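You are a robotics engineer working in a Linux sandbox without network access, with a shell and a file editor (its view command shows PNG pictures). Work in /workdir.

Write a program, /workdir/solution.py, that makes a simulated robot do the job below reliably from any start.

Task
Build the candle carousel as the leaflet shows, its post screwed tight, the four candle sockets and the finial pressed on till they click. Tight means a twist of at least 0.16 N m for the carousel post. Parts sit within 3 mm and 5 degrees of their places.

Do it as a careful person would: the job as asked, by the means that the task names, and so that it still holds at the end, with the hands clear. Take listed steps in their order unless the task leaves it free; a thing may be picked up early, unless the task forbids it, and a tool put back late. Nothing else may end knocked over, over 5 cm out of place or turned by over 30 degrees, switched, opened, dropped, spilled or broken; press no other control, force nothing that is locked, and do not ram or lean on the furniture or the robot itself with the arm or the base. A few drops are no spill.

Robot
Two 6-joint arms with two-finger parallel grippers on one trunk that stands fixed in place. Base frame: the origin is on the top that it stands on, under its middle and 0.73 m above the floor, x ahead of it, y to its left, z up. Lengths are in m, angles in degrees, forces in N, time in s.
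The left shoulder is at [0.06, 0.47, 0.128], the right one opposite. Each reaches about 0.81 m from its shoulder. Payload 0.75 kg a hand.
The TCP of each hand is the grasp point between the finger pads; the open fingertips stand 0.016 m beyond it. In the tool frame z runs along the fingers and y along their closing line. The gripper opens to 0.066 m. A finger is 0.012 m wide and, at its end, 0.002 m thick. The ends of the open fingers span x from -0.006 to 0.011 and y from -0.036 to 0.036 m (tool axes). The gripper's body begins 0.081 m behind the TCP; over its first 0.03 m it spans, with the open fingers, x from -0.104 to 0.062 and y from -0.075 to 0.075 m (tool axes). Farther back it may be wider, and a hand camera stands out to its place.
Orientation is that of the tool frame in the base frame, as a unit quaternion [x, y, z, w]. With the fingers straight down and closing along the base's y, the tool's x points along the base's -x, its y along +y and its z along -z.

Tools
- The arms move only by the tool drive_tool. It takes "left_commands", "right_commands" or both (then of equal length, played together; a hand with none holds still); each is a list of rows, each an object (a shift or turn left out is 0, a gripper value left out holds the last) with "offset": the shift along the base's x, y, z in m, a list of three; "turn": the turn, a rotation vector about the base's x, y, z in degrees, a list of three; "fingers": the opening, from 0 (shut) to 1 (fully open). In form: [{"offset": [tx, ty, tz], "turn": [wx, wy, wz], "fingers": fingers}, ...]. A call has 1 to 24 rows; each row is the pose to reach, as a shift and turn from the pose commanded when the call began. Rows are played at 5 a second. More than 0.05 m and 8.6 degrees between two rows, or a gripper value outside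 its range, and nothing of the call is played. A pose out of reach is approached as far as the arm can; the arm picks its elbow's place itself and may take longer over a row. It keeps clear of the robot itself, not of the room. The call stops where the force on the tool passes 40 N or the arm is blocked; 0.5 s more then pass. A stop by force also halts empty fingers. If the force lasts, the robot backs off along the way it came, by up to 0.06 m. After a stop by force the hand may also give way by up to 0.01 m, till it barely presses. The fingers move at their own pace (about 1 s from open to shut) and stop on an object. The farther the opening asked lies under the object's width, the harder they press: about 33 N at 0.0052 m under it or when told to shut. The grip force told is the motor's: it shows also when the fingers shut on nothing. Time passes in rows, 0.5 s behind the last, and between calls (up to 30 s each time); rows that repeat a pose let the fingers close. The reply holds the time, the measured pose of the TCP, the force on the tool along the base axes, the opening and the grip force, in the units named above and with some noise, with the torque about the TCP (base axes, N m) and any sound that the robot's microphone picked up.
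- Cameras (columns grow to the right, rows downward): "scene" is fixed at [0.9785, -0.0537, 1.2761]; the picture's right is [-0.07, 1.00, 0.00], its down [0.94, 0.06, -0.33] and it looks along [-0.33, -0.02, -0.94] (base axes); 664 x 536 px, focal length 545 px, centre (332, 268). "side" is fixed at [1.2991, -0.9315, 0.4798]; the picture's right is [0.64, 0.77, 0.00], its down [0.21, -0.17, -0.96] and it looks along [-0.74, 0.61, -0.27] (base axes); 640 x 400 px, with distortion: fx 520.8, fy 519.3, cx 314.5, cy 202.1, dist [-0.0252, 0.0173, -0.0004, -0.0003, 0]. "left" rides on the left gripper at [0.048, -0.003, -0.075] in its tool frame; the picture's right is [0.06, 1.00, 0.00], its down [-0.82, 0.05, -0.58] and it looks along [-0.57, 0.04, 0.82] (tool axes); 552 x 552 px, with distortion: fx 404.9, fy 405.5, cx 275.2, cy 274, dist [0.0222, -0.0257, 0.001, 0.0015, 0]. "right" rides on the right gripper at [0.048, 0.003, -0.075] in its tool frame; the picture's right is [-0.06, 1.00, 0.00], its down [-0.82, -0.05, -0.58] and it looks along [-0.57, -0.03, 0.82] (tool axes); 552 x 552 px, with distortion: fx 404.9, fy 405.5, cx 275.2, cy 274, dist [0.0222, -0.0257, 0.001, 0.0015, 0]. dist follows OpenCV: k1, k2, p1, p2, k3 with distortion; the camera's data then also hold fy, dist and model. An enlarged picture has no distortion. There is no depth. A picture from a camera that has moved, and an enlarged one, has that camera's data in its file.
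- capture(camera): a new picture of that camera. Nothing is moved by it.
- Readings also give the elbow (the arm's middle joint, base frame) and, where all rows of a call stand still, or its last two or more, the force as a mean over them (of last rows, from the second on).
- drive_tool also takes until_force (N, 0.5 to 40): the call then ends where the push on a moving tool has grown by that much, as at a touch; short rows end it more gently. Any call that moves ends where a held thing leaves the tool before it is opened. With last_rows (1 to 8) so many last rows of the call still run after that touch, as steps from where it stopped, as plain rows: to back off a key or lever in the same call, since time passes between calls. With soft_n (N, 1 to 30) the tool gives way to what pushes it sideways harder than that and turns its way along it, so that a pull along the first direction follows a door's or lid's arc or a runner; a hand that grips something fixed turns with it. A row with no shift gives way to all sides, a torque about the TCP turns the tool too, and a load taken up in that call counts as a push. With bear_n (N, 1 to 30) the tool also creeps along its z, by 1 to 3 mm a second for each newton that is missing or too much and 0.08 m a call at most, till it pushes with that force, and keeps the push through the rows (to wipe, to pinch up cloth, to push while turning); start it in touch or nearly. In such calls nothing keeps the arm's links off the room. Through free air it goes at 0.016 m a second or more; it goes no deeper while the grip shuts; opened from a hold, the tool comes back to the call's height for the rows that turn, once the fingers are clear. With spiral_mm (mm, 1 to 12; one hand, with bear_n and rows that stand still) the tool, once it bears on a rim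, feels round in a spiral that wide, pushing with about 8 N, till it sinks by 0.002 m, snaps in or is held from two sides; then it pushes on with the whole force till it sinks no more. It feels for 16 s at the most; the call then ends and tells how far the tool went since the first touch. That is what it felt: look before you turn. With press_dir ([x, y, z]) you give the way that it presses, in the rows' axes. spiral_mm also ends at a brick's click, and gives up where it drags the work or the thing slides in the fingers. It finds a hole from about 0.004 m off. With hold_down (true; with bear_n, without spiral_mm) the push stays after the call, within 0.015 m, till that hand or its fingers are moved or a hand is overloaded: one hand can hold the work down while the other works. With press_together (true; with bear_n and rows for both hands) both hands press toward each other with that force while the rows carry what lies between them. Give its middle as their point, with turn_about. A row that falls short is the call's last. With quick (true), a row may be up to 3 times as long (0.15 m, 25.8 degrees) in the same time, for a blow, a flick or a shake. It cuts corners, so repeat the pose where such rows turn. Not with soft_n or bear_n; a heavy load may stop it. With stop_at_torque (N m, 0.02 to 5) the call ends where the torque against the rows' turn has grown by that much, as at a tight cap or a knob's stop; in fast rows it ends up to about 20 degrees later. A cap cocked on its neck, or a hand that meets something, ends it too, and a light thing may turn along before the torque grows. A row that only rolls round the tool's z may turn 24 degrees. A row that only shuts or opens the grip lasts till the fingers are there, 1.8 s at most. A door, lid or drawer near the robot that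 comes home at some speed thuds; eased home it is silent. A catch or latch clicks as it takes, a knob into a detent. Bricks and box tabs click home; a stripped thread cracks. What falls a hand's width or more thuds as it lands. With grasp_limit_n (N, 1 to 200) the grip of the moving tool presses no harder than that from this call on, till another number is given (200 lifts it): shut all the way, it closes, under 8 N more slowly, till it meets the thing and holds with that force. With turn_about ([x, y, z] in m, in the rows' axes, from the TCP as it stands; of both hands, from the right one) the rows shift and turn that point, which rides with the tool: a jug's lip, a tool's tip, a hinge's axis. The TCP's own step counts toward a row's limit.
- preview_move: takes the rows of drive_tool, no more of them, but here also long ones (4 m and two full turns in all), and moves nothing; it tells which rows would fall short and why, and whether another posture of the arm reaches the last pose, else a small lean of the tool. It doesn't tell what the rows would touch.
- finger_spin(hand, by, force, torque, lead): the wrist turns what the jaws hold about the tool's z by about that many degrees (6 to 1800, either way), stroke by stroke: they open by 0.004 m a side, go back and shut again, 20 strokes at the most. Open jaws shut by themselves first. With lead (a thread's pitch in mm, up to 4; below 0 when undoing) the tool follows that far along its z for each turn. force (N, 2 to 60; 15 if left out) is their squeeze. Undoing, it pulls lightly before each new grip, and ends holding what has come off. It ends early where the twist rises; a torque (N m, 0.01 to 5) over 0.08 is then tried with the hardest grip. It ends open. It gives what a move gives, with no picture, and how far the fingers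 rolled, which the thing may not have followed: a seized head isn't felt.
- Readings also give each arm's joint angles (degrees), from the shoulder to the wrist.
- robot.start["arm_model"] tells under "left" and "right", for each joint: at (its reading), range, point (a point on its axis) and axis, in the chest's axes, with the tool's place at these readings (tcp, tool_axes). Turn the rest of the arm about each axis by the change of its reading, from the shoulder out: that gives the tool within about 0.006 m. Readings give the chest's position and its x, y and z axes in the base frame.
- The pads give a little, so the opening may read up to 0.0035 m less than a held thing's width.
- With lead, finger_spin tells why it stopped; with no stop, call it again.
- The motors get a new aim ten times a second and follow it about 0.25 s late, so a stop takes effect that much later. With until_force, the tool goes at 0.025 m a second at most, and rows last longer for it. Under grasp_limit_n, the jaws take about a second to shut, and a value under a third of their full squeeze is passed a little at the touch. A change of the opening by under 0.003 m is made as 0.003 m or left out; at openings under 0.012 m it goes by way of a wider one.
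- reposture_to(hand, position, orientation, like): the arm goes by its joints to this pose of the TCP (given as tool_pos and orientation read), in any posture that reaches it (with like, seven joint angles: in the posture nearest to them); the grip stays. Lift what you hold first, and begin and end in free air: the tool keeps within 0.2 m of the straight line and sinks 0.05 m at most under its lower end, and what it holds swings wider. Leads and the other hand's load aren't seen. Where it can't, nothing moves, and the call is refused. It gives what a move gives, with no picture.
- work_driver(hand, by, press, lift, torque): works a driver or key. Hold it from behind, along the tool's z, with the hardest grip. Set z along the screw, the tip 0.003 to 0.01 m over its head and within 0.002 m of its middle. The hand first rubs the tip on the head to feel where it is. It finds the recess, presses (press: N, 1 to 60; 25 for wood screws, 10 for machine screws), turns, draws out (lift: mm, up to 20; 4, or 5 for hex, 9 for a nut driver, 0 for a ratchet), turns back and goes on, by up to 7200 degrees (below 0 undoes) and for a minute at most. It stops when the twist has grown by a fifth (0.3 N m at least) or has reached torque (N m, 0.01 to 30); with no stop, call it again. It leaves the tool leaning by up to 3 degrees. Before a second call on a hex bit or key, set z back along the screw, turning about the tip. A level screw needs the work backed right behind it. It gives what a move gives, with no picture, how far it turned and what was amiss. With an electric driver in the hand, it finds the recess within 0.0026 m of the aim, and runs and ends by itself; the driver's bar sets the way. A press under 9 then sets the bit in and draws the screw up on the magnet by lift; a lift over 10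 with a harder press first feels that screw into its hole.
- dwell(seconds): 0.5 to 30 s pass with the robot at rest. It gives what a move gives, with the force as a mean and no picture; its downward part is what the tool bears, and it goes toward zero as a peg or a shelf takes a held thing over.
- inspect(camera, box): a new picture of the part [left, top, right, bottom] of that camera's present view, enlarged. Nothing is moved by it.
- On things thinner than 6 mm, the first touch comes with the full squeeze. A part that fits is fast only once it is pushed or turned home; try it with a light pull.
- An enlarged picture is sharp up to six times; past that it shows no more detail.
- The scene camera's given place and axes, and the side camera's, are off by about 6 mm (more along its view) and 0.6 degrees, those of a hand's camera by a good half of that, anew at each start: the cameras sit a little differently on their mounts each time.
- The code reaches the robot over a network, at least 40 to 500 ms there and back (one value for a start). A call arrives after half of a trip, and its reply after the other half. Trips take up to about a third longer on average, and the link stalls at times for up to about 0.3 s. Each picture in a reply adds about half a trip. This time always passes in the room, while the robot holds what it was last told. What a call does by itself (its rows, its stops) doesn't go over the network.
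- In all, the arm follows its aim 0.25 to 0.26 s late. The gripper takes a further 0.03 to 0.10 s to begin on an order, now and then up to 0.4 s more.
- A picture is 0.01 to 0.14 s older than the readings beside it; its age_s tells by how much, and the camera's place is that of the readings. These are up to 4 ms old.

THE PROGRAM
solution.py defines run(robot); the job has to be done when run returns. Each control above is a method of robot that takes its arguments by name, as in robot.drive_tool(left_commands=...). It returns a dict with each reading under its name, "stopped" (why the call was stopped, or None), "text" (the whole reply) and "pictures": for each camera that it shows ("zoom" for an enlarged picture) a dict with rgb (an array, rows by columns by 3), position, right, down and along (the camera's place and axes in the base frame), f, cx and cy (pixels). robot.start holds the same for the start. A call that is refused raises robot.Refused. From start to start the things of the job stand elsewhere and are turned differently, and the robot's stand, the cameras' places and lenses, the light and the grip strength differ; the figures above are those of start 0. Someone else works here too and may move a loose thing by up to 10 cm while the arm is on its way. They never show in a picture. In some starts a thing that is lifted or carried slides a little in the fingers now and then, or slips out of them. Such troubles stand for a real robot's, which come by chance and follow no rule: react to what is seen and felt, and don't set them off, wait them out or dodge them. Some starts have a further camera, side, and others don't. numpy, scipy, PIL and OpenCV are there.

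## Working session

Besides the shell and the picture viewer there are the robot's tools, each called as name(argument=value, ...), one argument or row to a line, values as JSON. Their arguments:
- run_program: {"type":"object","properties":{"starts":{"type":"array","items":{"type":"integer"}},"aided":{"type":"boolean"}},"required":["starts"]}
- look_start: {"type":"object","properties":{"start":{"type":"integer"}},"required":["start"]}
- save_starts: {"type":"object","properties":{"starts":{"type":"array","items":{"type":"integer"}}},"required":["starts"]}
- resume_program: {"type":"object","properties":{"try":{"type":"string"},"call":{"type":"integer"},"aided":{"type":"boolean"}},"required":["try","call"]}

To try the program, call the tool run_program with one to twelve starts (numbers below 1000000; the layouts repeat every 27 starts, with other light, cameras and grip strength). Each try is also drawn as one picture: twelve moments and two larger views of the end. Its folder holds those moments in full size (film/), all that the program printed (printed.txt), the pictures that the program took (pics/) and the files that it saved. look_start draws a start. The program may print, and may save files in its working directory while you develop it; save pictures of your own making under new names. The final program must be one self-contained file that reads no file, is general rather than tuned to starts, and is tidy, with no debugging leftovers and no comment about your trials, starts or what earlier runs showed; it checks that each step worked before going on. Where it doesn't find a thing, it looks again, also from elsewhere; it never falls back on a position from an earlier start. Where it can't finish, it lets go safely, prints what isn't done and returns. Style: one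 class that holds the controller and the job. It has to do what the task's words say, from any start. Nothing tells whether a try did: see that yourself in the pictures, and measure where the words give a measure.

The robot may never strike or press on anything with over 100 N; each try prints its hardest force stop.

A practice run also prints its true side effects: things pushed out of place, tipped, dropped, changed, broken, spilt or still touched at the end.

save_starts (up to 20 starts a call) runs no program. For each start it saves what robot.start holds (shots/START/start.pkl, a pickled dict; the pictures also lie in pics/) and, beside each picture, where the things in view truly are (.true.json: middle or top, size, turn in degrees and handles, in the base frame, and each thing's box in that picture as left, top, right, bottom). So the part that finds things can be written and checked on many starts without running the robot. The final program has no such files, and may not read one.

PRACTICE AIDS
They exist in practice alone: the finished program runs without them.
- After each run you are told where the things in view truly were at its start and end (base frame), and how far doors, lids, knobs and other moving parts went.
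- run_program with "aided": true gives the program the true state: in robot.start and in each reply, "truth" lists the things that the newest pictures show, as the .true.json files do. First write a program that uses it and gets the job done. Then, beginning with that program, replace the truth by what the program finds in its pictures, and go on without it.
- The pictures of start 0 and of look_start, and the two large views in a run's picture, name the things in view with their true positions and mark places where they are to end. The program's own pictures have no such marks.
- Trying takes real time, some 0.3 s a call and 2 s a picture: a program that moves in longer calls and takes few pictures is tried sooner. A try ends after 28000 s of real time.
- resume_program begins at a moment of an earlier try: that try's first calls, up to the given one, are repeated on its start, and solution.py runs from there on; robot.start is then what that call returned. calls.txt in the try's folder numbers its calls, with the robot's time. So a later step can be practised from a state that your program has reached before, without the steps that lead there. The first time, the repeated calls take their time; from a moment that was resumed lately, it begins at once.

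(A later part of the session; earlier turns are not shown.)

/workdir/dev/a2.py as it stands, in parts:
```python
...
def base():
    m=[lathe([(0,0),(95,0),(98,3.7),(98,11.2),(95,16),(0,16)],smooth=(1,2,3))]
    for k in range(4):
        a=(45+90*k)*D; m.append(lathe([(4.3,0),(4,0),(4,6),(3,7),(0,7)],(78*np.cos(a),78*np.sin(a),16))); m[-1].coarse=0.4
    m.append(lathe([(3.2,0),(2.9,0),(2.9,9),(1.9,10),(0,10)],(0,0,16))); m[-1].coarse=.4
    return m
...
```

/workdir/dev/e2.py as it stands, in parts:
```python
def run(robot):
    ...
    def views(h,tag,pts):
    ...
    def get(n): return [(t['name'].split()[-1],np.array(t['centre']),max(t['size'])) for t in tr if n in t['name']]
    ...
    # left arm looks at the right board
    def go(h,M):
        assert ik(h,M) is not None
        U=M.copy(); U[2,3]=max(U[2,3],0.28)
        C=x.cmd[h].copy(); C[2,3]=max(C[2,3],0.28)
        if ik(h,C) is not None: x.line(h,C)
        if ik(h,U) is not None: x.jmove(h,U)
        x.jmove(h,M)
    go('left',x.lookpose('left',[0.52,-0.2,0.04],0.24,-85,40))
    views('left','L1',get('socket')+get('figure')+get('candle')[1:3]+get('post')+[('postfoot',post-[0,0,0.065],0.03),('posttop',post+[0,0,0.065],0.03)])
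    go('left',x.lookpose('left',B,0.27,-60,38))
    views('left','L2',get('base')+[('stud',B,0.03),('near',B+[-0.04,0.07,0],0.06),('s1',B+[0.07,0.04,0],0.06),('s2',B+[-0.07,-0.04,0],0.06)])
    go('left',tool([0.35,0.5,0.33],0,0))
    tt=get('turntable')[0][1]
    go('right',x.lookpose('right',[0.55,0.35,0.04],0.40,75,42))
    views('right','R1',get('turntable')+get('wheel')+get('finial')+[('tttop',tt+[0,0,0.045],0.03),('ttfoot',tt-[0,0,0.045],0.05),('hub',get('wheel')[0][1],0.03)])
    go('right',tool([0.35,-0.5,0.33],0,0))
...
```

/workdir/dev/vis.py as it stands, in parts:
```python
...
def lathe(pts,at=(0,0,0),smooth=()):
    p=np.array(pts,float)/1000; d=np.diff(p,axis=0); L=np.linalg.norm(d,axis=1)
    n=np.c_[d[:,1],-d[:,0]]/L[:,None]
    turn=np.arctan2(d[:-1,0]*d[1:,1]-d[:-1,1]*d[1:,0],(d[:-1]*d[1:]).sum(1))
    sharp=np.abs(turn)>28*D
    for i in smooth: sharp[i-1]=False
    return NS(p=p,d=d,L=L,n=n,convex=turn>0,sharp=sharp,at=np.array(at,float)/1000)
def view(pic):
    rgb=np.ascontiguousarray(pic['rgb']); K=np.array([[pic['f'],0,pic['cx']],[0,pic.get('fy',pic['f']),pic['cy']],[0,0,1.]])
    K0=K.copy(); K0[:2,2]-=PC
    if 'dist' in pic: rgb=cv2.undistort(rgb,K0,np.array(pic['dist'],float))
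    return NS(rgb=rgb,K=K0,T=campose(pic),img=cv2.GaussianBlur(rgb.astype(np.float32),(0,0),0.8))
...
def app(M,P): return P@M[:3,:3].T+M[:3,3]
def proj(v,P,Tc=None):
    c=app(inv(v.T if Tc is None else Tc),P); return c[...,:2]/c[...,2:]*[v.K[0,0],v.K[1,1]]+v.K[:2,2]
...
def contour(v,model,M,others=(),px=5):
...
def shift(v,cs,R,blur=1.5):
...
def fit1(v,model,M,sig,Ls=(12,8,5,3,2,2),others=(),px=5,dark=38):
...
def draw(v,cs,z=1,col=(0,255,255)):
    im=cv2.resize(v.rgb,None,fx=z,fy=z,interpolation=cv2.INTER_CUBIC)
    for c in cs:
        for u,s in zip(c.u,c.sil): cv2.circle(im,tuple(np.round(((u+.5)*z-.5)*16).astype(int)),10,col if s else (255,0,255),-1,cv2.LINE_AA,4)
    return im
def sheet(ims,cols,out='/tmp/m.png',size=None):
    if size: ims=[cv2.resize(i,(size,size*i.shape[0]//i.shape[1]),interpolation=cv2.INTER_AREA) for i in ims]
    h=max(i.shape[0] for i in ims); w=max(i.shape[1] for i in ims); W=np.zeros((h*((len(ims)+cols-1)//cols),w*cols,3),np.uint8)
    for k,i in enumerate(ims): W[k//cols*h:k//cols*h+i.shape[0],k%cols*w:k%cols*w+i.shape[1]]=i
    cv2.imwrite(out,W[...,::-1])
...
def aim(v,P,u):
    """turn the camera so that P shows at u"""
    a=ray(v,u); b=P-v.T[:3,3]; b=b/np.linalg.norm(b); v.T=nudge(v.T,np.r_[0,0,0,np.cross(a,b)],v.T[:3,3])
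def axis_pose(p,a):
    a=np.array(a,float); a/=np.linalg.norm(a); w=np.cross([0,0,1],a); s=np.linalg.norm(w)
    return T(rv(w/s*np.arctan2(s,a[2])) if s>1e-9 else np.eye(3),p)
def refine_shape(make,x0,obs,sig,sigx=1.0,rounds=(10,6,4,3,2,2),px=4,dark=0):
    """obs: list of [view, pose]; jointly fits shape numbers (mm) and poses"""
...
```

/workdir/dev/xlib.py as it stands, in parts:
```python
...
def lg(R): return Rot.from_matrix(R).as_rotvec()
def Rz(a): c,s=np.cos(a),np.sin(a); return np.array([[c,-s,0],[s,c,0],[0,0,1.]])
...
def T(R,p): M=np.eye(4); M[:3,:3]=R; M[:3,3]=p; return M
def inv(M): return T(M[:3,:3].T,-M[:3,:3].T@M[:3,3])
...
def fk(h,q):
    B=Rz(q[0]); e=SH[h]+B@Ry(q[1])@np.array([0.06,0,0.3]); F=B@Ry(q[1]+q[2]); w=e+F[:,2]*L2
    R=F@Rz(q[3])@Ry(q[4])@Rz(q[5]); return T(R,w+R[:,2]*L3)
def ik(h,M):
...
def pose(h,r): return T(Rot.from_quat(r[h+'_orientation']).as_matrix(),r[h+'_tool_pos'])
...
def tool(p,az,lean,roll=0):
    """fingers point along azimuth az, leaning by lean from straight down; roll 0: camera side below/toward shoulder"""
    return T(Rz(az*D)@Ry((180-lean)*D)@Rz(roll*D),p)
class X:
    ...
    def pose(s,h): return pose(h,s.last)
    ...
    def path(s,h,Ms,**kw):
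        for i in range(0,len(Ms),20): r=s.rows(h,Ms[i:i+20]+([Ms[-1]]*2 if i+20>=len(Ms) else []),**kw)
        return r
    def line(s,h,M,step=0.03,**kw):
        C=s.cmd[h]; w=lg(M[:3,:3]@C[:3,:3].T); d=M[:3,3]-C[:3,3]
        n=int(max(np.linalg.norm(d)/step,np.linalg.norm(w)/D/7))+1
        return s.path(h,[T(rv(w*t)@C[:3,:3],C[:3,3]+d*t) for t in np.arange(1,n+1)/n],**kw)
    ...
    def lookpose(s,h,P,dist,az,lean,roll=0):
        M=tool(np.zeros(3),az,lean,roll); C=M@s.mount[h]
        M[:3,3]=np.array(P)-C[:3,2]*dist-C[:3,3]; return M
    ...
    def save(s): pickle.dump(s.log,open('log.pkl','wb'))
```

View /tmp/m.png

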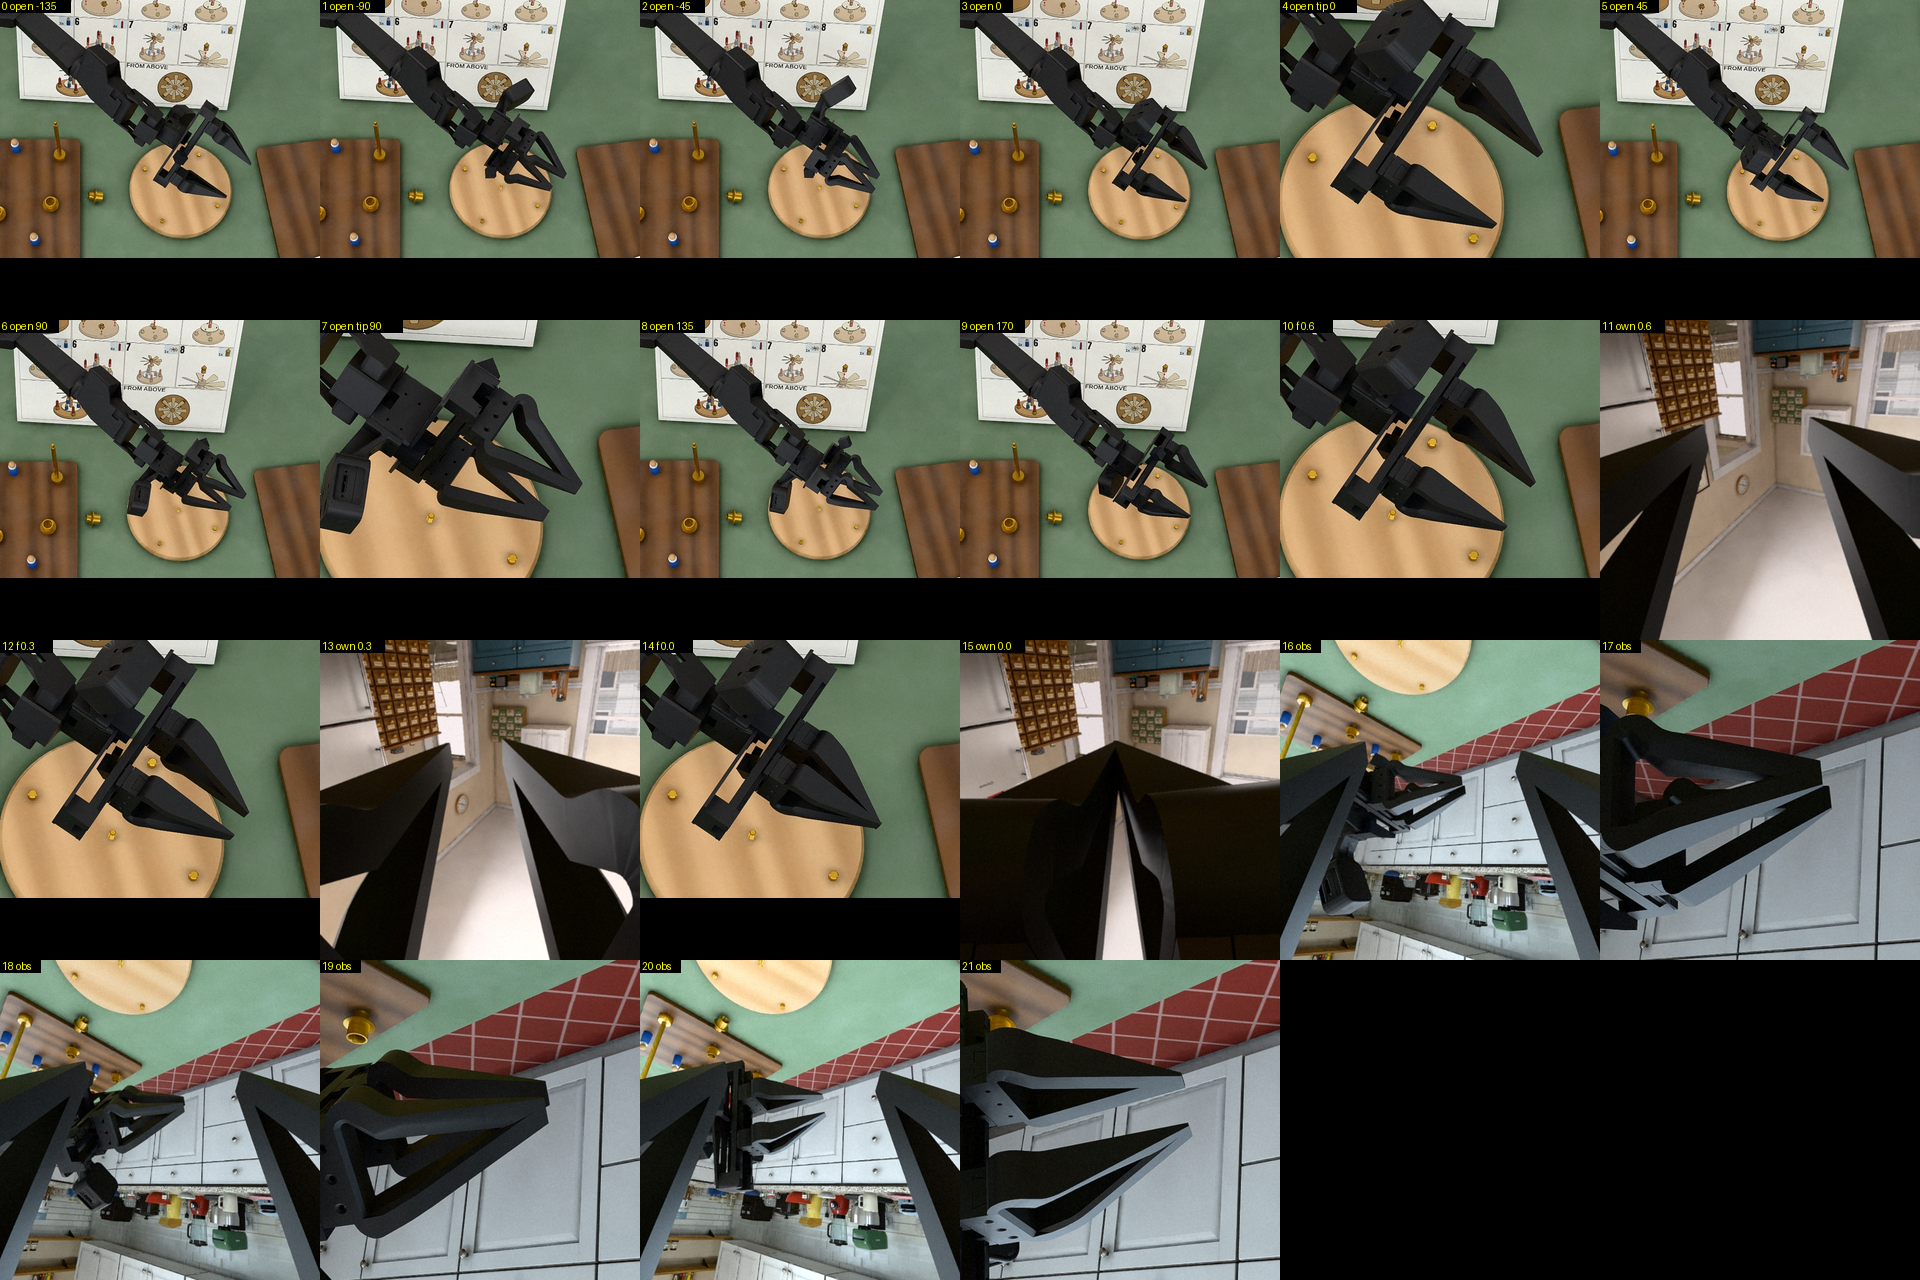

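```bash
cd /workdir/dev; cat > a4.py <<'EOF'
from vis import *
from a2 import base
import pickle
log=pickle.load(open('runs/007_start0/log.pkl','rb')); off=np.array([0.3,0.3,-0.4,-0.9,0.4,0.4])*D
l0=pickle.load(open('runs/005_start0/log.pkl','rb')); v=view(l0[0]['pic']); M0=T(Rz(-160*D),[0.464,0.068,0]); model=base()
d,q=shift(v,[contour(v,model,M0)],70,2); aim(v,M0[:3,3],proj(v,M0[:3,3])+d)
M,r=fit1(v,model,M0,[.01,.01,.01,.003,.003,.01]); Tc=M0@inv(M)@v.T
vs=[]
for e in log[:10]:
    v=view(e['pic']); v.T=Tc; m=(v.img.max(2)<85)&(v.img.max(2)-v.img.min(2)<16)
    v.m=cv2.morphologyEx(m.astype(np.uint8),cv2.MORPH_CLOSE,np.ones((3,3))); v.tool=fk('right',ik('right',pose('right',e['read']))+off); vs.append(v)
def carve(G,dx,allow=0):
    bad=np.zeros(len(G),int)
    for v in vs:
        u=np.round(proj(v,app(v.tool,G)+dx)).astype(int); ins=(u[:,0]>=0)&(u[:,0]<664)&(u[:,1]>=0)&(u[:,1]<536)
        bad[ins]+=v.m[u[ins,1],u[ins,0]]==0
    return bad<=allow
G=np.stack(np.meshgrid(np.arange(-30,31,2),np.arange(-70,71,2),np.arange(-80,21,2),indexing='ij'),-1).reshape(-1,3)/1000
lat=np.array([-np.sin(60*D),np.cos(60*D),0]); sc=[carve(G,lat*a/1000).sum() for a in np.arange(-5,5.1,.5)]; a=np.arange(-5,5.1,.5)[np.argmax(sc)]; print(a)
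xs,ys,zs=np.arange(-120,81,1.25),np.arange(-90,91,1.25),np.arange(-260,31,1.25)
V=np.zeros((len(xs),len(ys),len(zs)),bool)
for k,z in enumerate(zs):
    G=np.stack(np.meshgrid(xs,ys,[z],indexing='ij'),-1).reshape(-1,3)/1000; V[:,:,k]=carve(G,lat*a/1000).reshape(len(xs),len(ys))
ims=[]
for ax,u0,v0,nm in[(1,zs[0],xs[0],'z,x'),(0,zs[0],ys[0],'z,y'),(2,ys[0],xs[0],'y,x')]:
    s=V.sum(ax); im=np.where(s>0,np.clip(170-s*3,0,255),255).astype(np.uint8); im=cv2.cvtColor(cv2.resize(im,None,fx=4,fy=4,interpolation=cv2.INTER_NEAREST),cv2.COLOR_GRAY2RGB)
    for t in range(-260,101,20):
        x=int((t-u0)*3.2+2); y=int((t-v0)*3.2+2)
        cv2.line(im,(x,0),(x,999),(255,120,120),1); cv2.line(im,(0,y),(1999,y),(255,120,120),1); cv2.putText(im,str(t),(x+2,12),0,.4,(0,0,255)); cv2.putText(im,str(t),(2,y-2),0,.4,(0,0,255))
    ims.append(im)
sheet(ims,2)
for z in list(range(18,-90,-6))+list(range(-90,-260,-12)):
    S=V[:,:,np.argmin(abs(zs-z))]
    if S.any():
        yy=np.abs(ys[S.any(0)]); print(z,'x',xs[S.any(1)][[0,-1]],'|y|',yy.min(),yy.max(),end=' ; ')
EOF
python3 a4.py
```

```text
1.0
12 x [-1.25  7.5 ] |y| 32.5 36.25 ; 6 x [-3.75 10.  ] |y| 32.5 40.0 ; 0 x [-7.5  11.25] |y| 32.5 43.75 ; -6 x [-10.   12.5] |y| 32.5 46.25 ; -12 x [-12.5  15. ] |y| 33.75 50.0 ; -18 x [-15.    16.25] |y| 33.75 52.5 ; -24 x [-18.75  18.75] |y| 35.0 52.5 ; -30 x [-22.5  20. ] |y| 36.25 56.25 ; -36 x [-25.    21.25] |y| 36.25 57.5 ; -42 x [-26.25  26.25] |y| 36.25 60.0 ; -48 x [-27.5   28.75] |y| 36.25 61.25 ; -54 x [-28.75  28.75] |y| 40.0 62.5 ; -60 x [-23.75  20.  ] |y| 35.0 66.25 ; -66 x [-23.75  22.5 ] |y| 35.0 66.25 ; -72 x [-22.5   21.25] |y| 35.0 66.25 ; -78 x [-42.5  57.5] |y| 0.0 81.25 ; -84 x [-31.25  60.  ] |y| 0.0 78.75 ; -90 x [-42.5  55. ] |y| 0.0 78.75 ; -102 x [-107.5    13.75]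 |y| 0.0 30.0 ; -114 x [-115.     13.75] |y| 0.0 38.75 ; -126 x [-97.5   13.75] |y| 0.0 38.75 ; -138 x [-17.5   16.25] |y| 0.0 20.0 ; -150 x [-28.75  26.25] |y| 0.0 26.25 ; -162 x [-27.5  27.5] |y| 0.0 28.75 ; -198 x [-30.    31.25] |y| 0.0 31.25 ; -210 x [-28.75  28.75] |y| 0.0 30.0 ; -222 x [-28.75  27.5 ] |y| 0.0 28.75 ; -234 x [-27.5   26.25] |y| 0.0 27.5 ; -246 x [-28.75  25.  ] |y| 0.0 27.5 ; -258 x [-22.5  20. ] |y| 0.0 22.5 ; 
```

View /tmp/m.png

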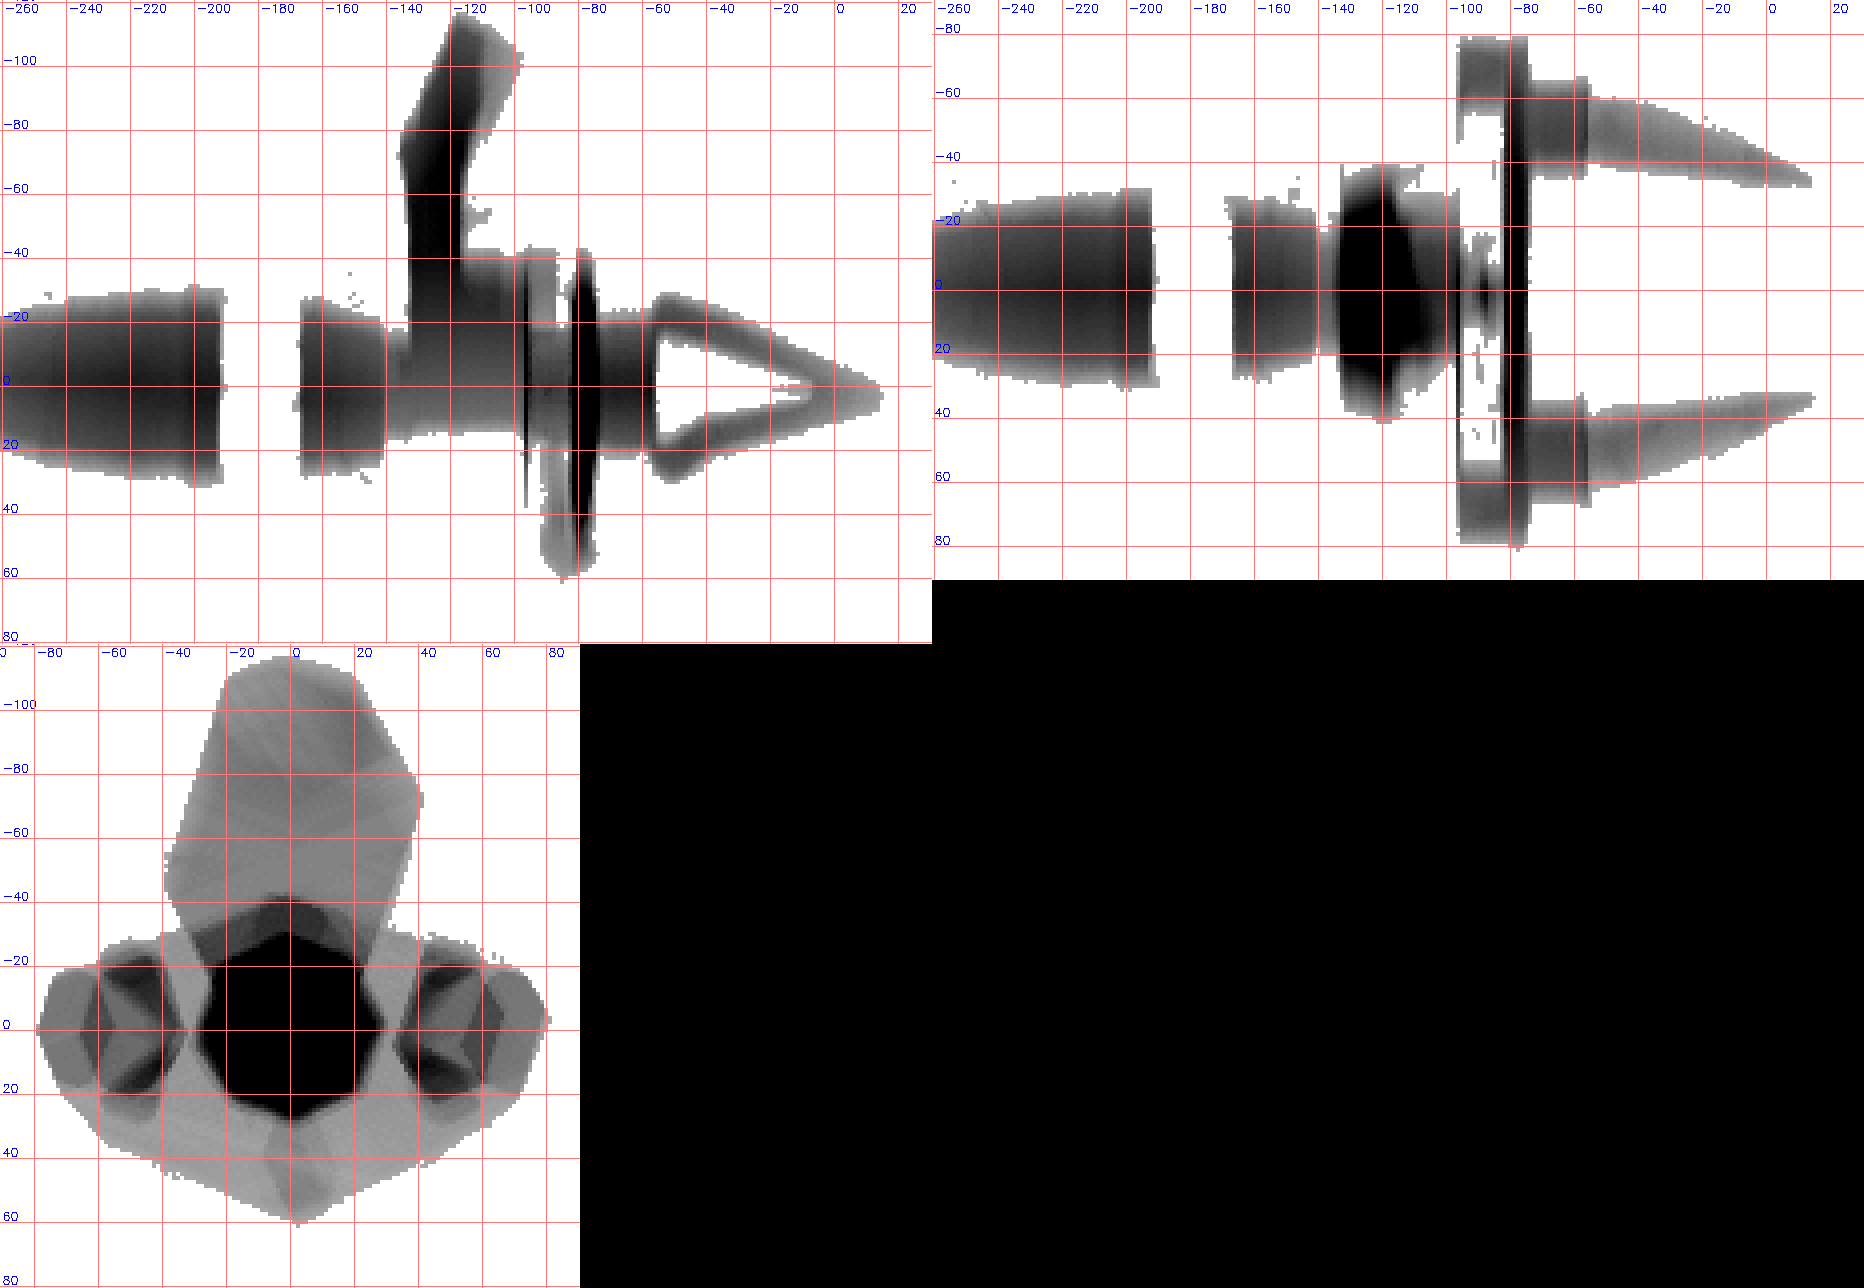

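```bash
cd /workdir
cd dev; cat > a5.py <<'EOF'
from vis import *
import pickle,sys
np.set_printoptions(linewidth=200,suppress=True)
log=pickle.load(open('runs/006_start1/log.pkl','rb'))
def init(i,model,P,axis,u=None,yaw=0,R=200,Ls=(24,18,12,8,6,4)):
    v=view(log[i]['pic']); M=axis_pose(P,axis)@T(Rz(yaw*D),[0,0,0])
    if u is not None: aim(v,M[:3,3],u); R=25
    d,q=shift(v,[contour(v,model,M)],R,3); aim(v,M[:3,3],proj(v,M[:3,3])+d)
    M,r=fit1(v,model,M,[.01,.01,.01,.06,.06,.03],Ls=Ls,dark=0); return [v,M]
ims=[]
def do(name,mk,x0,specs,sx=1.):
    obs=[init(i,mk(x0),*a) for i,*a in specs]
    x,s,rms=refine_shape(mk,x0,obs,[.02,.02,.02,.05,.05,.05],sx); print(name,np.round(x,2),np.round(s,1),round(rms,2))
    for v,M in obs[:2]: ims.append(draw(v,[contour(v,mk(x),M)]))
def ax(az,tilt): return [np.sin(tilt*D)*np.cos(az*D),np.sin(tilt*D)*np.sin(az*D),np.cos(tilt*D)]
up=[0,0,1]
def sock(x): return [lathe([(0,8),(x[0],8),(x[0],0),(x[1],0),(x[2],x[3]),(x[4],x[5]),(15,x[6]),(15,x[7]),(x[8],x[9]),(x[8],x[10]),(x[11],x[10]),(x[11],14),(0,14)],smooth=(4,))]
do('socket',sock,[4.2,8,6.5,4.5,7.7,9,11.5,12.7,10,12.5,26,8],[(3,[.495,-.158,.01],up,(347,300)),(25,[.465,-.386,.016],ax(-92,106),(428,425)),(7,[.495,-.158,.01],up,(215,35)),(2,[.471,-.295,.01],up,(425,358))])
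def head(c,r,z0):
    a=np.linspace(np.arcsin((z0-c)/r),np.pi/2,9); return [(round(r*np.cos(t),9),c+r*np.sin(t)) for t in a]
def fig(x): return [lathe([(0,0),(9,0),(x[0],x[1]),(x[2],x[3]),(x[4],x[5]),(x[6],x[5]),(x[6],x[7])]+head(x[8],x[9],x[7]))]
do('figure',fig,[8.7,13,7.5,25,5.5,28.5,7,30,35.5,6.2],[(5,[.522,-.239,.01],up,(380,158)),(27,[.547,-.386,.009],ax(-92,94),(452,422)),(8,[.522,-.239,.01],up,(58,62))])
def can(x): return [lathe([(0,0),(7,0),(7,x[0]),(x[1],x[2]),(x[3],x[2]),(x[3],59),(0,59)])]
def fin(x): return [lathe([(0,0),(x[0],0),(x[0],x[1]),(x[2],x[3]),(x[4],x[5]),(x[6],x[7]),(x[8],x[9]),(0,32)])]
do('finial',fin,[7.5,13,5.5,15.5,8.5,19,5,24.5,1.2,30.5],[(20,[.633,.508,.008],ax(-25,87),(142,508)),(32,[.66,.494,.008],ax(155,87),(283,420))],1.5)
sheet(ims,3)
EOF
python3 a5.py
```

```text
socket [ 4.99  7.98  7.    4.05  7.99  8.54 11.06 12.09  9.99 11.28 26.09  8.21] [0.1 0.  0.  0.1 0.  0.  0.  0.  0.  0.  0.  0. ] 0.19
figure [ 8.99 11.71  8.05 24.19  5.15 28.22  7.56 29.31 35.68  6.52] [0.  0.2 0.  0.1 0.  0.  0.  0.  0.1 0. ] 0.28
finial [ 7.43 13.02  5.71 15.51  8.45 18.63  3.63 25.52  1.49 30.53] [0.2 0.3 0.2 0.4 0.2 0.4 0.2 0.6 0.1 0.7] 0.26
```

View /tmp/m.png

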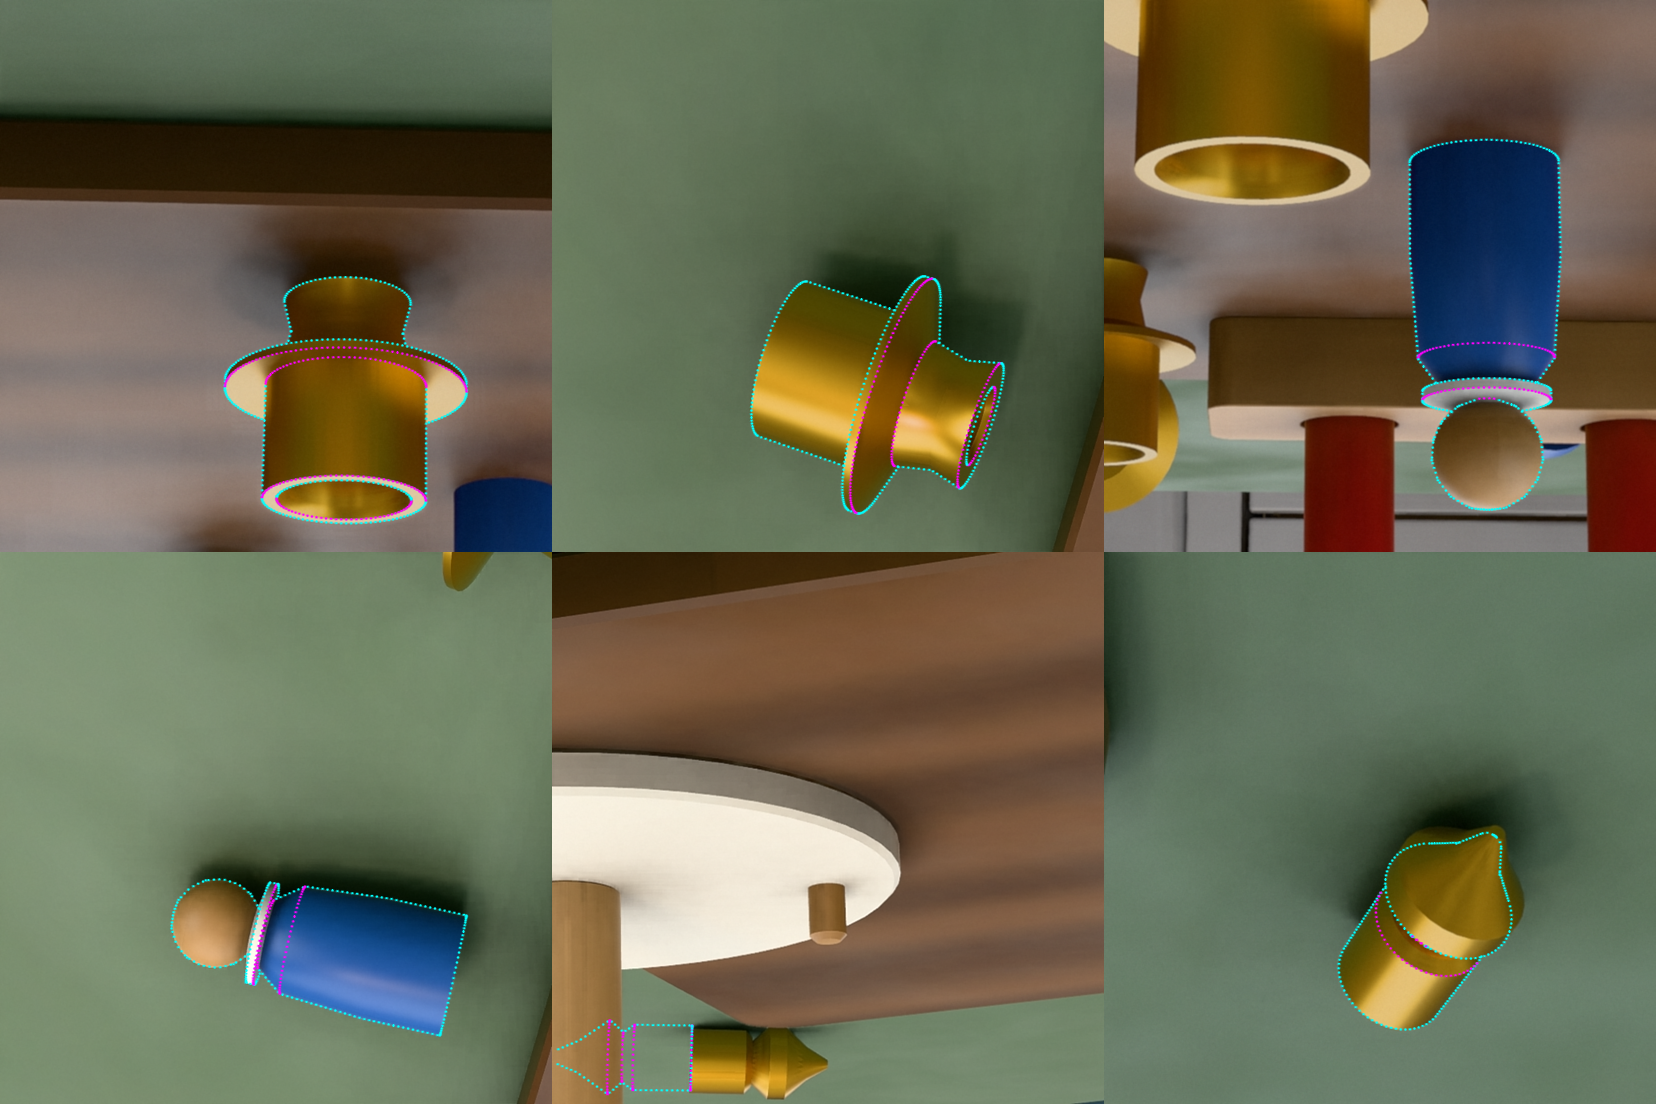

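```bash
cd /workdir/dev; python3 - <<'EOF'
s=open('a5.py').read()
s=s[:s.index("def sock(x)")]
s+='''
def fin(x): return [lathe([(0,0),(x[0],0),(x[0],x[1]),(x[2],x[3]),(x[4],x[5]),(x[4],x[6]),(x[7],x[8]),(x[9],x[10]),(0,32)])]
do('finial',fin,[7.5,13,5.5,15,8.5,18,21,4.5,26,1.2,31],[(20,[.662,.495,.008],ax(158,87),(142,508)),(32,[.662,.495,.008],ax(158,87),(283,420)),(21,[.662,.495,.008],ax(158,87),(325,88))],1.5)
def tt(x):
    m=[lathe([(0,0),(54,0),(54,x[0]),(x[1],x[2]),(x[3],x[2]),(x[3],x[4]),(x[5],x[6]),(x[7],x[6]),(x[7],111),(x[8],111),(x[8],90),(0,90)])]
    for k in range(3):
        a=(x[13]*5+120*k)*D; m.append(lathe([(x[10]+.3,0),(x[10],0),(x[10],x[11]-1),(x[10]-x[12],x[11]),(0,x[11])],(x[9]*np.cos(a),x[9]*np.sin(a),x[2])))
    return m
x0=[4,53,5,9,100,8,101,6.5,4.6,40,3,8,1,18]
for yw in (0,30,60,90):
    x0[13]=yw/5; o=init(34,tt(x0),[.605,.316,.01],up,(290,222),7); print(yw,fit1(o[0],tt(x0),o[1],[.01]*6,Ls=(3,))[1].q, np.round(lg(o[1][:3,:3])/D,1))
x0[13]=18
obs=[init(34,tt(x0),[.605,.316,.01],up,(290,222),7),init(18,tt(x0),[.605,.316,.01],up,(238,225),7)]
x,s,rms=refine_shape(tt,x0,obs,[.02,.02,.02,.05,.05,.05],1.5)
for i,j in((35,0),(22,1),(21,1),(20,1)):
    z=view(log[i]['pic']); z.T=obs[j][0].T; obs.append([z,obs[j][1]])
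x,s,rms=refine_shape(tt,x,obs,[.02,.02,.02,.05,.05,.05],1.5); print('tt',np.round(x,2),np.round(s,1),round(rms,2))
for v,M in obs[:4]: ims.append(draw(v,[contour(v,tt(x),M)]))
sheet(ims,3)
'''
open('a6.py','w').write(s)
EOF
python3 a6.py
```

```text
finial [ 7.4  12.47  5.12 14.33  8.4  17.89 21.89  3.95 26.78  0.98 31.76] [0.1 0.2 0.1 0.3 0.2 0.3 0.4 0.2 0.5 0.  0.6] 0.25
0 0.6274596625633609 [-1.9 -0.1  4.4]
30 0.6261821352428028 [-1.9 -0.   8.2]
60 0.6054855127647503 [-1.9 -0.   7. ]
90 0.6339066398117984 [-1.9 -0.   9.4]
tt [ 5.03 54.11  5.07  8.93 99.48  8.   99.02  5.82  4.44 43.56  2.28  8.76  1.73 17.82] [0.  0.  0.  0.  1.5 1.5 0.  0.  0.  0.1 0.1 0.1 0.1 0.2] 0.21
```

View /tmp/m.png

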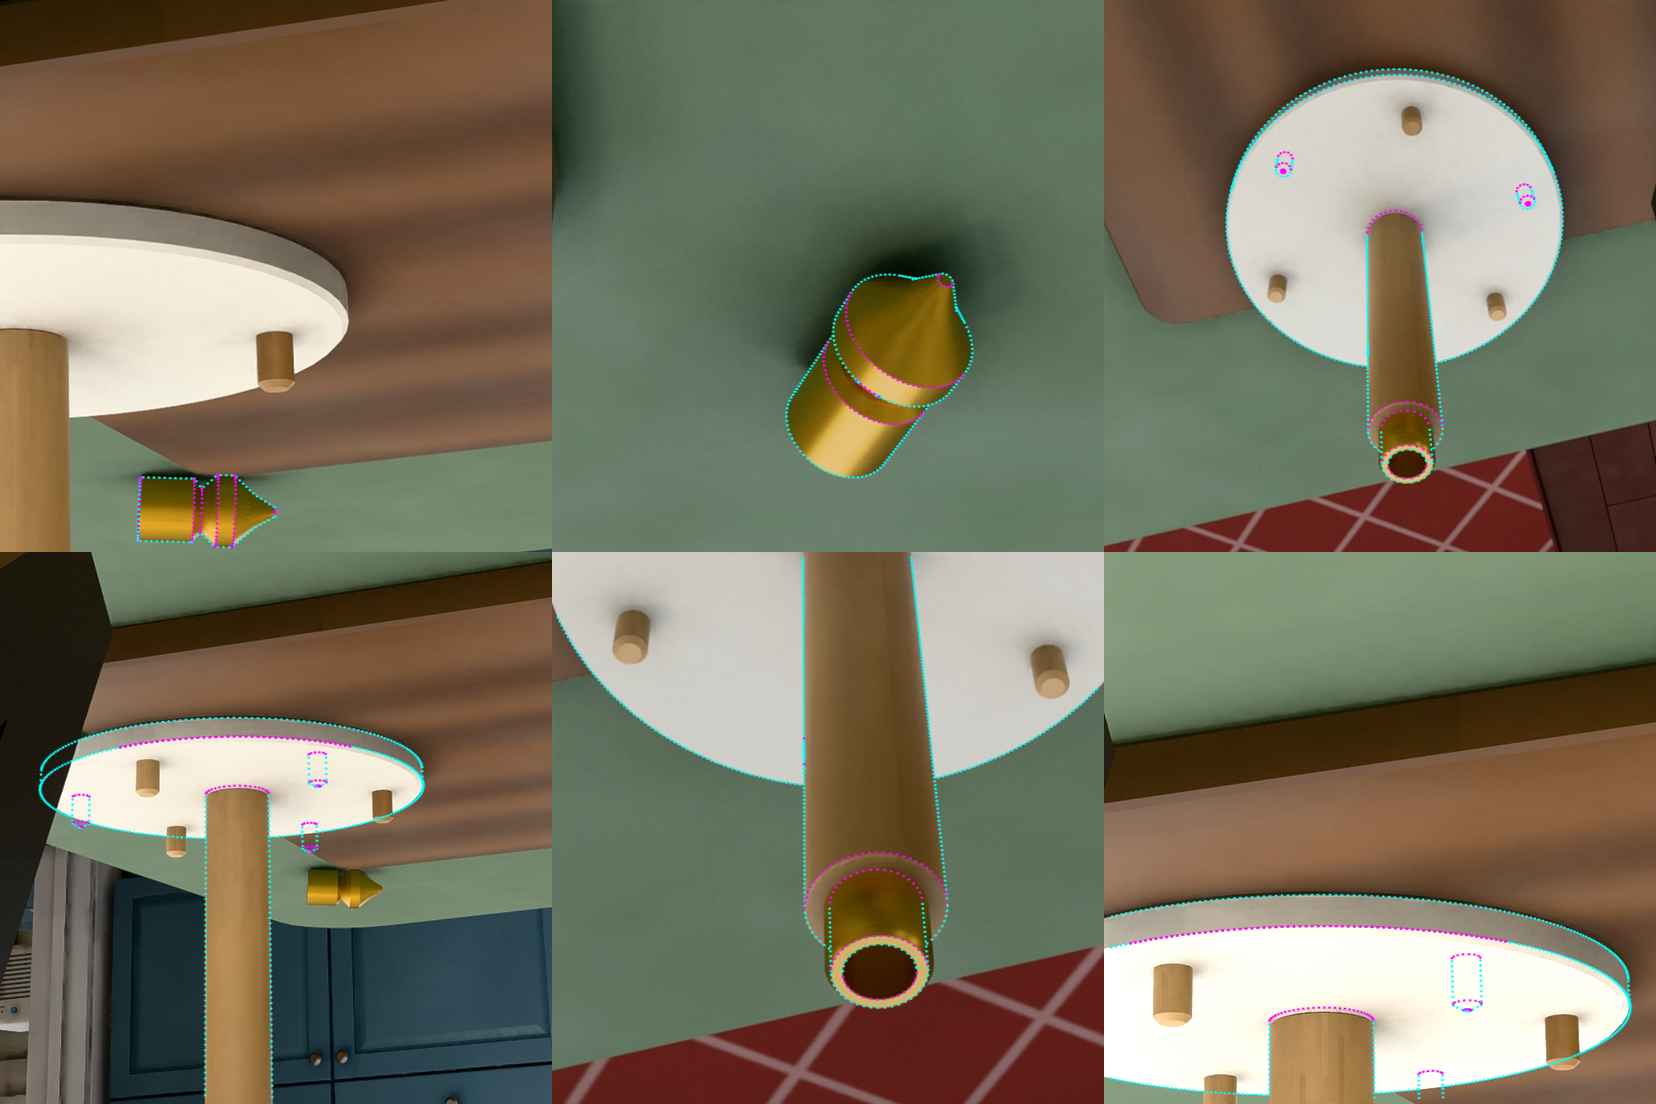

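```bash
cd /workdir/dev; python3 - <<'EOF'
s=open('a6.py').read()
a=s.index("def fin(x)"); b=s.index("def tt(x)"); s=s[:a]+s[b:]
s=s.replace("(x[3],x[4]),(x[5],x[6]),(x[7],x[6]),(x[7],111),(x[8],111)","(x[3],x[6]),(x[7],x[6]),(x[7],x[4]),(x[5],111),(x[8],111)")
a=s.index("x0=[4,53"); b=s.index("obs=[init(34")
s=s[:a]+"x0=[4,53,5,9,110,5.8,99,6.5,4.45,39,3,8,1,6]\n"+s[b:]
s=s.replace("sheet(ims,3)","sheet(ims,4,size=400)")
open('a6.py','w').write(s)
EOF
python3 a6.py; cd ..; python3 - <<'EOF'
s=open('dev/e2.py').read()
a=s.index("    go('left',x.lookpose('left',[0.52")
s=s[:a]+'''
    go('left',x.lookpose('left',post,0.30,-75,35))
    views('left','L1',get('post')+[('postfoot',post-[0,0,0.065],0.03),('posttop',post+[0,0,0.065],0.02)])
    go('left',tool([0.35,0.5,0.33],0,0))
    go('right',x.lookpose('right',post+[0,0,0.03],0.25,45,10))
    views('right','R1',get('post')+[('postfoot',post-[0,0,0.065],0.03),('posttop',post+[0,0,0.065],0.02)])
    c=get('candle')[3][1]
    go('right',x.lookpose('right',c,0.2,40,25))
    views('right','R2',get('candle')[2:4])
    go('right',tool([0.35,-0.5,0.33],0,0))
    w=get('wheel')[0][1]
    go('right',x.lookpose('right',w,0.42,85,45))
    views('right','R3',get('wheel')+[('hub',w,0.03)])
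    go('right',x.lookpose('right',[0.2,0.05,0.05],0.42,95,48))
    views('right','R4',[('leaf',np.array([0.2,0.05,0.08]),0.25)])
    go('right',tool([0.35,-0.5,0.33],0,0))
    go('left',x.lookpose('left',w,0.2,-20,20))
    views('left','L5',get('wheel')+[('hub',w,0.03)])
    x.save()
'''
open('dev/e4.py','w').write(s)
EOF
cat dev/xlib.py dev/e4.py > solution.py; python3 - <<'EOF'
import sys,pickle; sys.path.insert(0,'/workdir/dev')
from xlib import *
class R: start=pickle.load(open('/workdir/shots/1/start.pkl','rb'))
x=X(R)
for a in [('left',[.415,-.17,.086],.3,-75,35),('right',[.415,-.17,.116],.25,45,10),('right',[.509,-.335,.04],.2,40,25),('right',[.384,.439,.023],.42,85,45),('right',[.2,.05,.05],.42,95,48),('left',[.384,.439,.023],.2,-20,20)]:
    M=x.lookpose(*a); q=ik(a[0],M); print(np.round(M[:3,3],2),None if q is None else np.round(q/D))
EOF
```

```text
tt [  5.01  54.1    5.07   8.95 107.77   5.82  99.71   6.53   4.44  41.96   2.94   8.96  -0.33   5.64] [1.5 0.  0.  0.  0.3 0.  0.  0.  0.  0.  0.  0.  0.  0.2] 0.25
[0.36 0.02 0.15] [-52.  16.  90. -19.  43.  34.]
[ 0.33 -0.25  0.23] [ 39.  -9. 101.   1.  78.  -6.]
[ 0.43 -0.4   0.09] [  4.  -2. 123.  23.  40. -51.]
[0.34 0.11 0.08] [ 58.  40.  70.  35.  33. -50.]
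[ 0.22 -0.28  0.09] [  14.  -18.  153.   62.   56. -123.]
[0.29 0.47 0.08] [  7. -28. 148. -13.  43.  35.]
```

View /tmp/m.png

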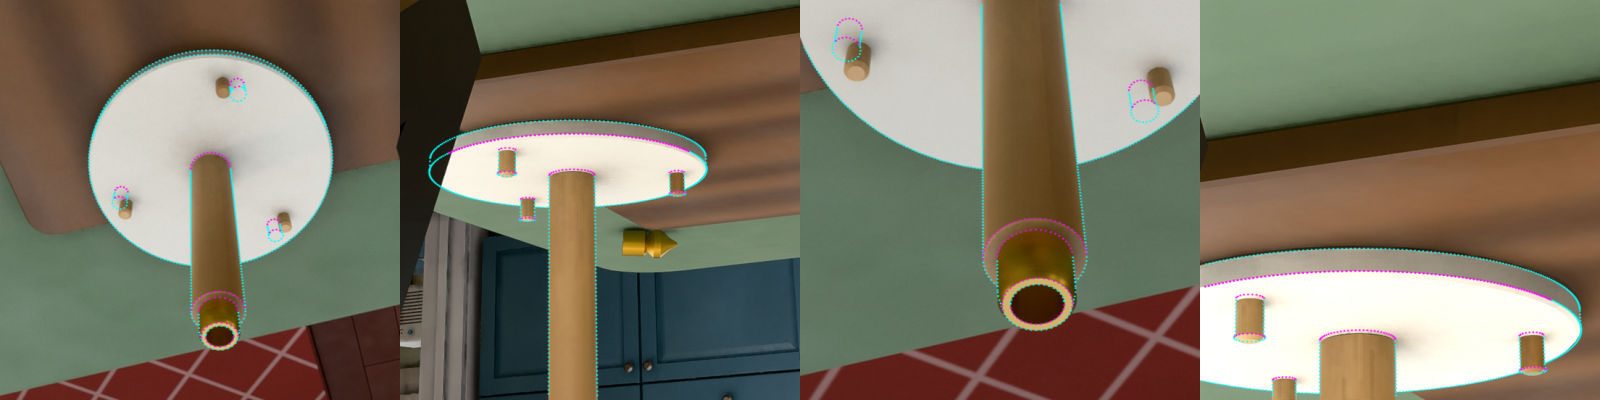

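run_program(
  starts=[1],
  aided=true,
)

```text
start 1: the program ran to its end; ended at 89 s after 57 calls; force stops 0; side effects: none; picture: runs/008_start1/film.png
truly, at the start (base frame, m): carousel base middle [0.482, 0.032, 0.013], turned 89.0 degrees; carousel candle middle [0.641, -0.335, 0.04], turned 90.0 degrees; carousel candle middle [0.597, -0.335, 0.04], turned 90.0 degrees; carousel candle middle [0.553, -0.335, 0.04], turned 90.0 degrees; carousel candle middle [0.509, -0.335, 0.04], turned 90.0 degrees; carousel turntable middle [0.605, 0.316, 0.066], turned 7.0 degrees; choir figure middle [0.547, -0.407, 0.008], turned -14.0 degrees; choir figure middle [0.399, -0.264, 0.031], turned 148.0 degrees; choir figure middle [0.522, -0.239, 0.031], turned 128.0 degrees; carousel fan wheel middle [0.384, 0.439, 0.023], turned 11.0 degrees; carousel post middle [0.415, -0.17, 0.086], turned 90.0 degrees; candle socket middle [0.465, -0.398, 0.013], turned 16.0 degrees; candle socket middle [0.471, -0.295, 0.023], turned 103.0 degrees; candle socket middle [0.495, -0.158, 0.023], turned -111.0 degrees; candle socket middle [0.593, -0.142, 0.023], turned 105.0 degrees; carousel finial middle [0.647, 0.501, 0.008], turned -112.0 degrees
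truly, at the end (base frame, m): carousel base middle [0.482, 0.032, 0.013], turned 89.0 degrees; carousel candle middle [0.641, -0.335, 0.04], turned 90.0 degrees; carousel candle middle [0.597, -0.335, 0.04], turned 90.0 degrees; carousel candle middle [0.553, -0.335, 0.04], turned 90.0 degrees; carousel candle middle [0.509, -0.335, 0.04], turned 90.0 degrees; carousel turntable middle [0.605, 0.316, 0.066], turned 7.0 degrees; choir figure middle [0.547, -0.407, 0.008], turned -14.0 degrees; choir figure middle [0.399, -0.264, 0.031], turned 148.0 degrees; choir figure middle [0.522, -0.239, 0.031], turned 128.0 degrees; carousel fan wheel middle [0.384, 0.439, 0.023], turned 11.0 degrees; carousel post middle [0.415, -0.17, 0.086], turned 90.0 degrees; candle socket middle [0.465, -0.398, 0.013], turned 16.0 degrees; candle socket middle [0.471, -0.295, 0.023], turned 103.0 degrees; candle socket middle [0.495, -0.158, 0.023], turned -111.0 degrees; candle socket middle [0.593, -0.142, 0.023], turned 105.0 degrees; carousel finial middle [0.647, 0.501, 0.008], turned -112.0 degrees
```

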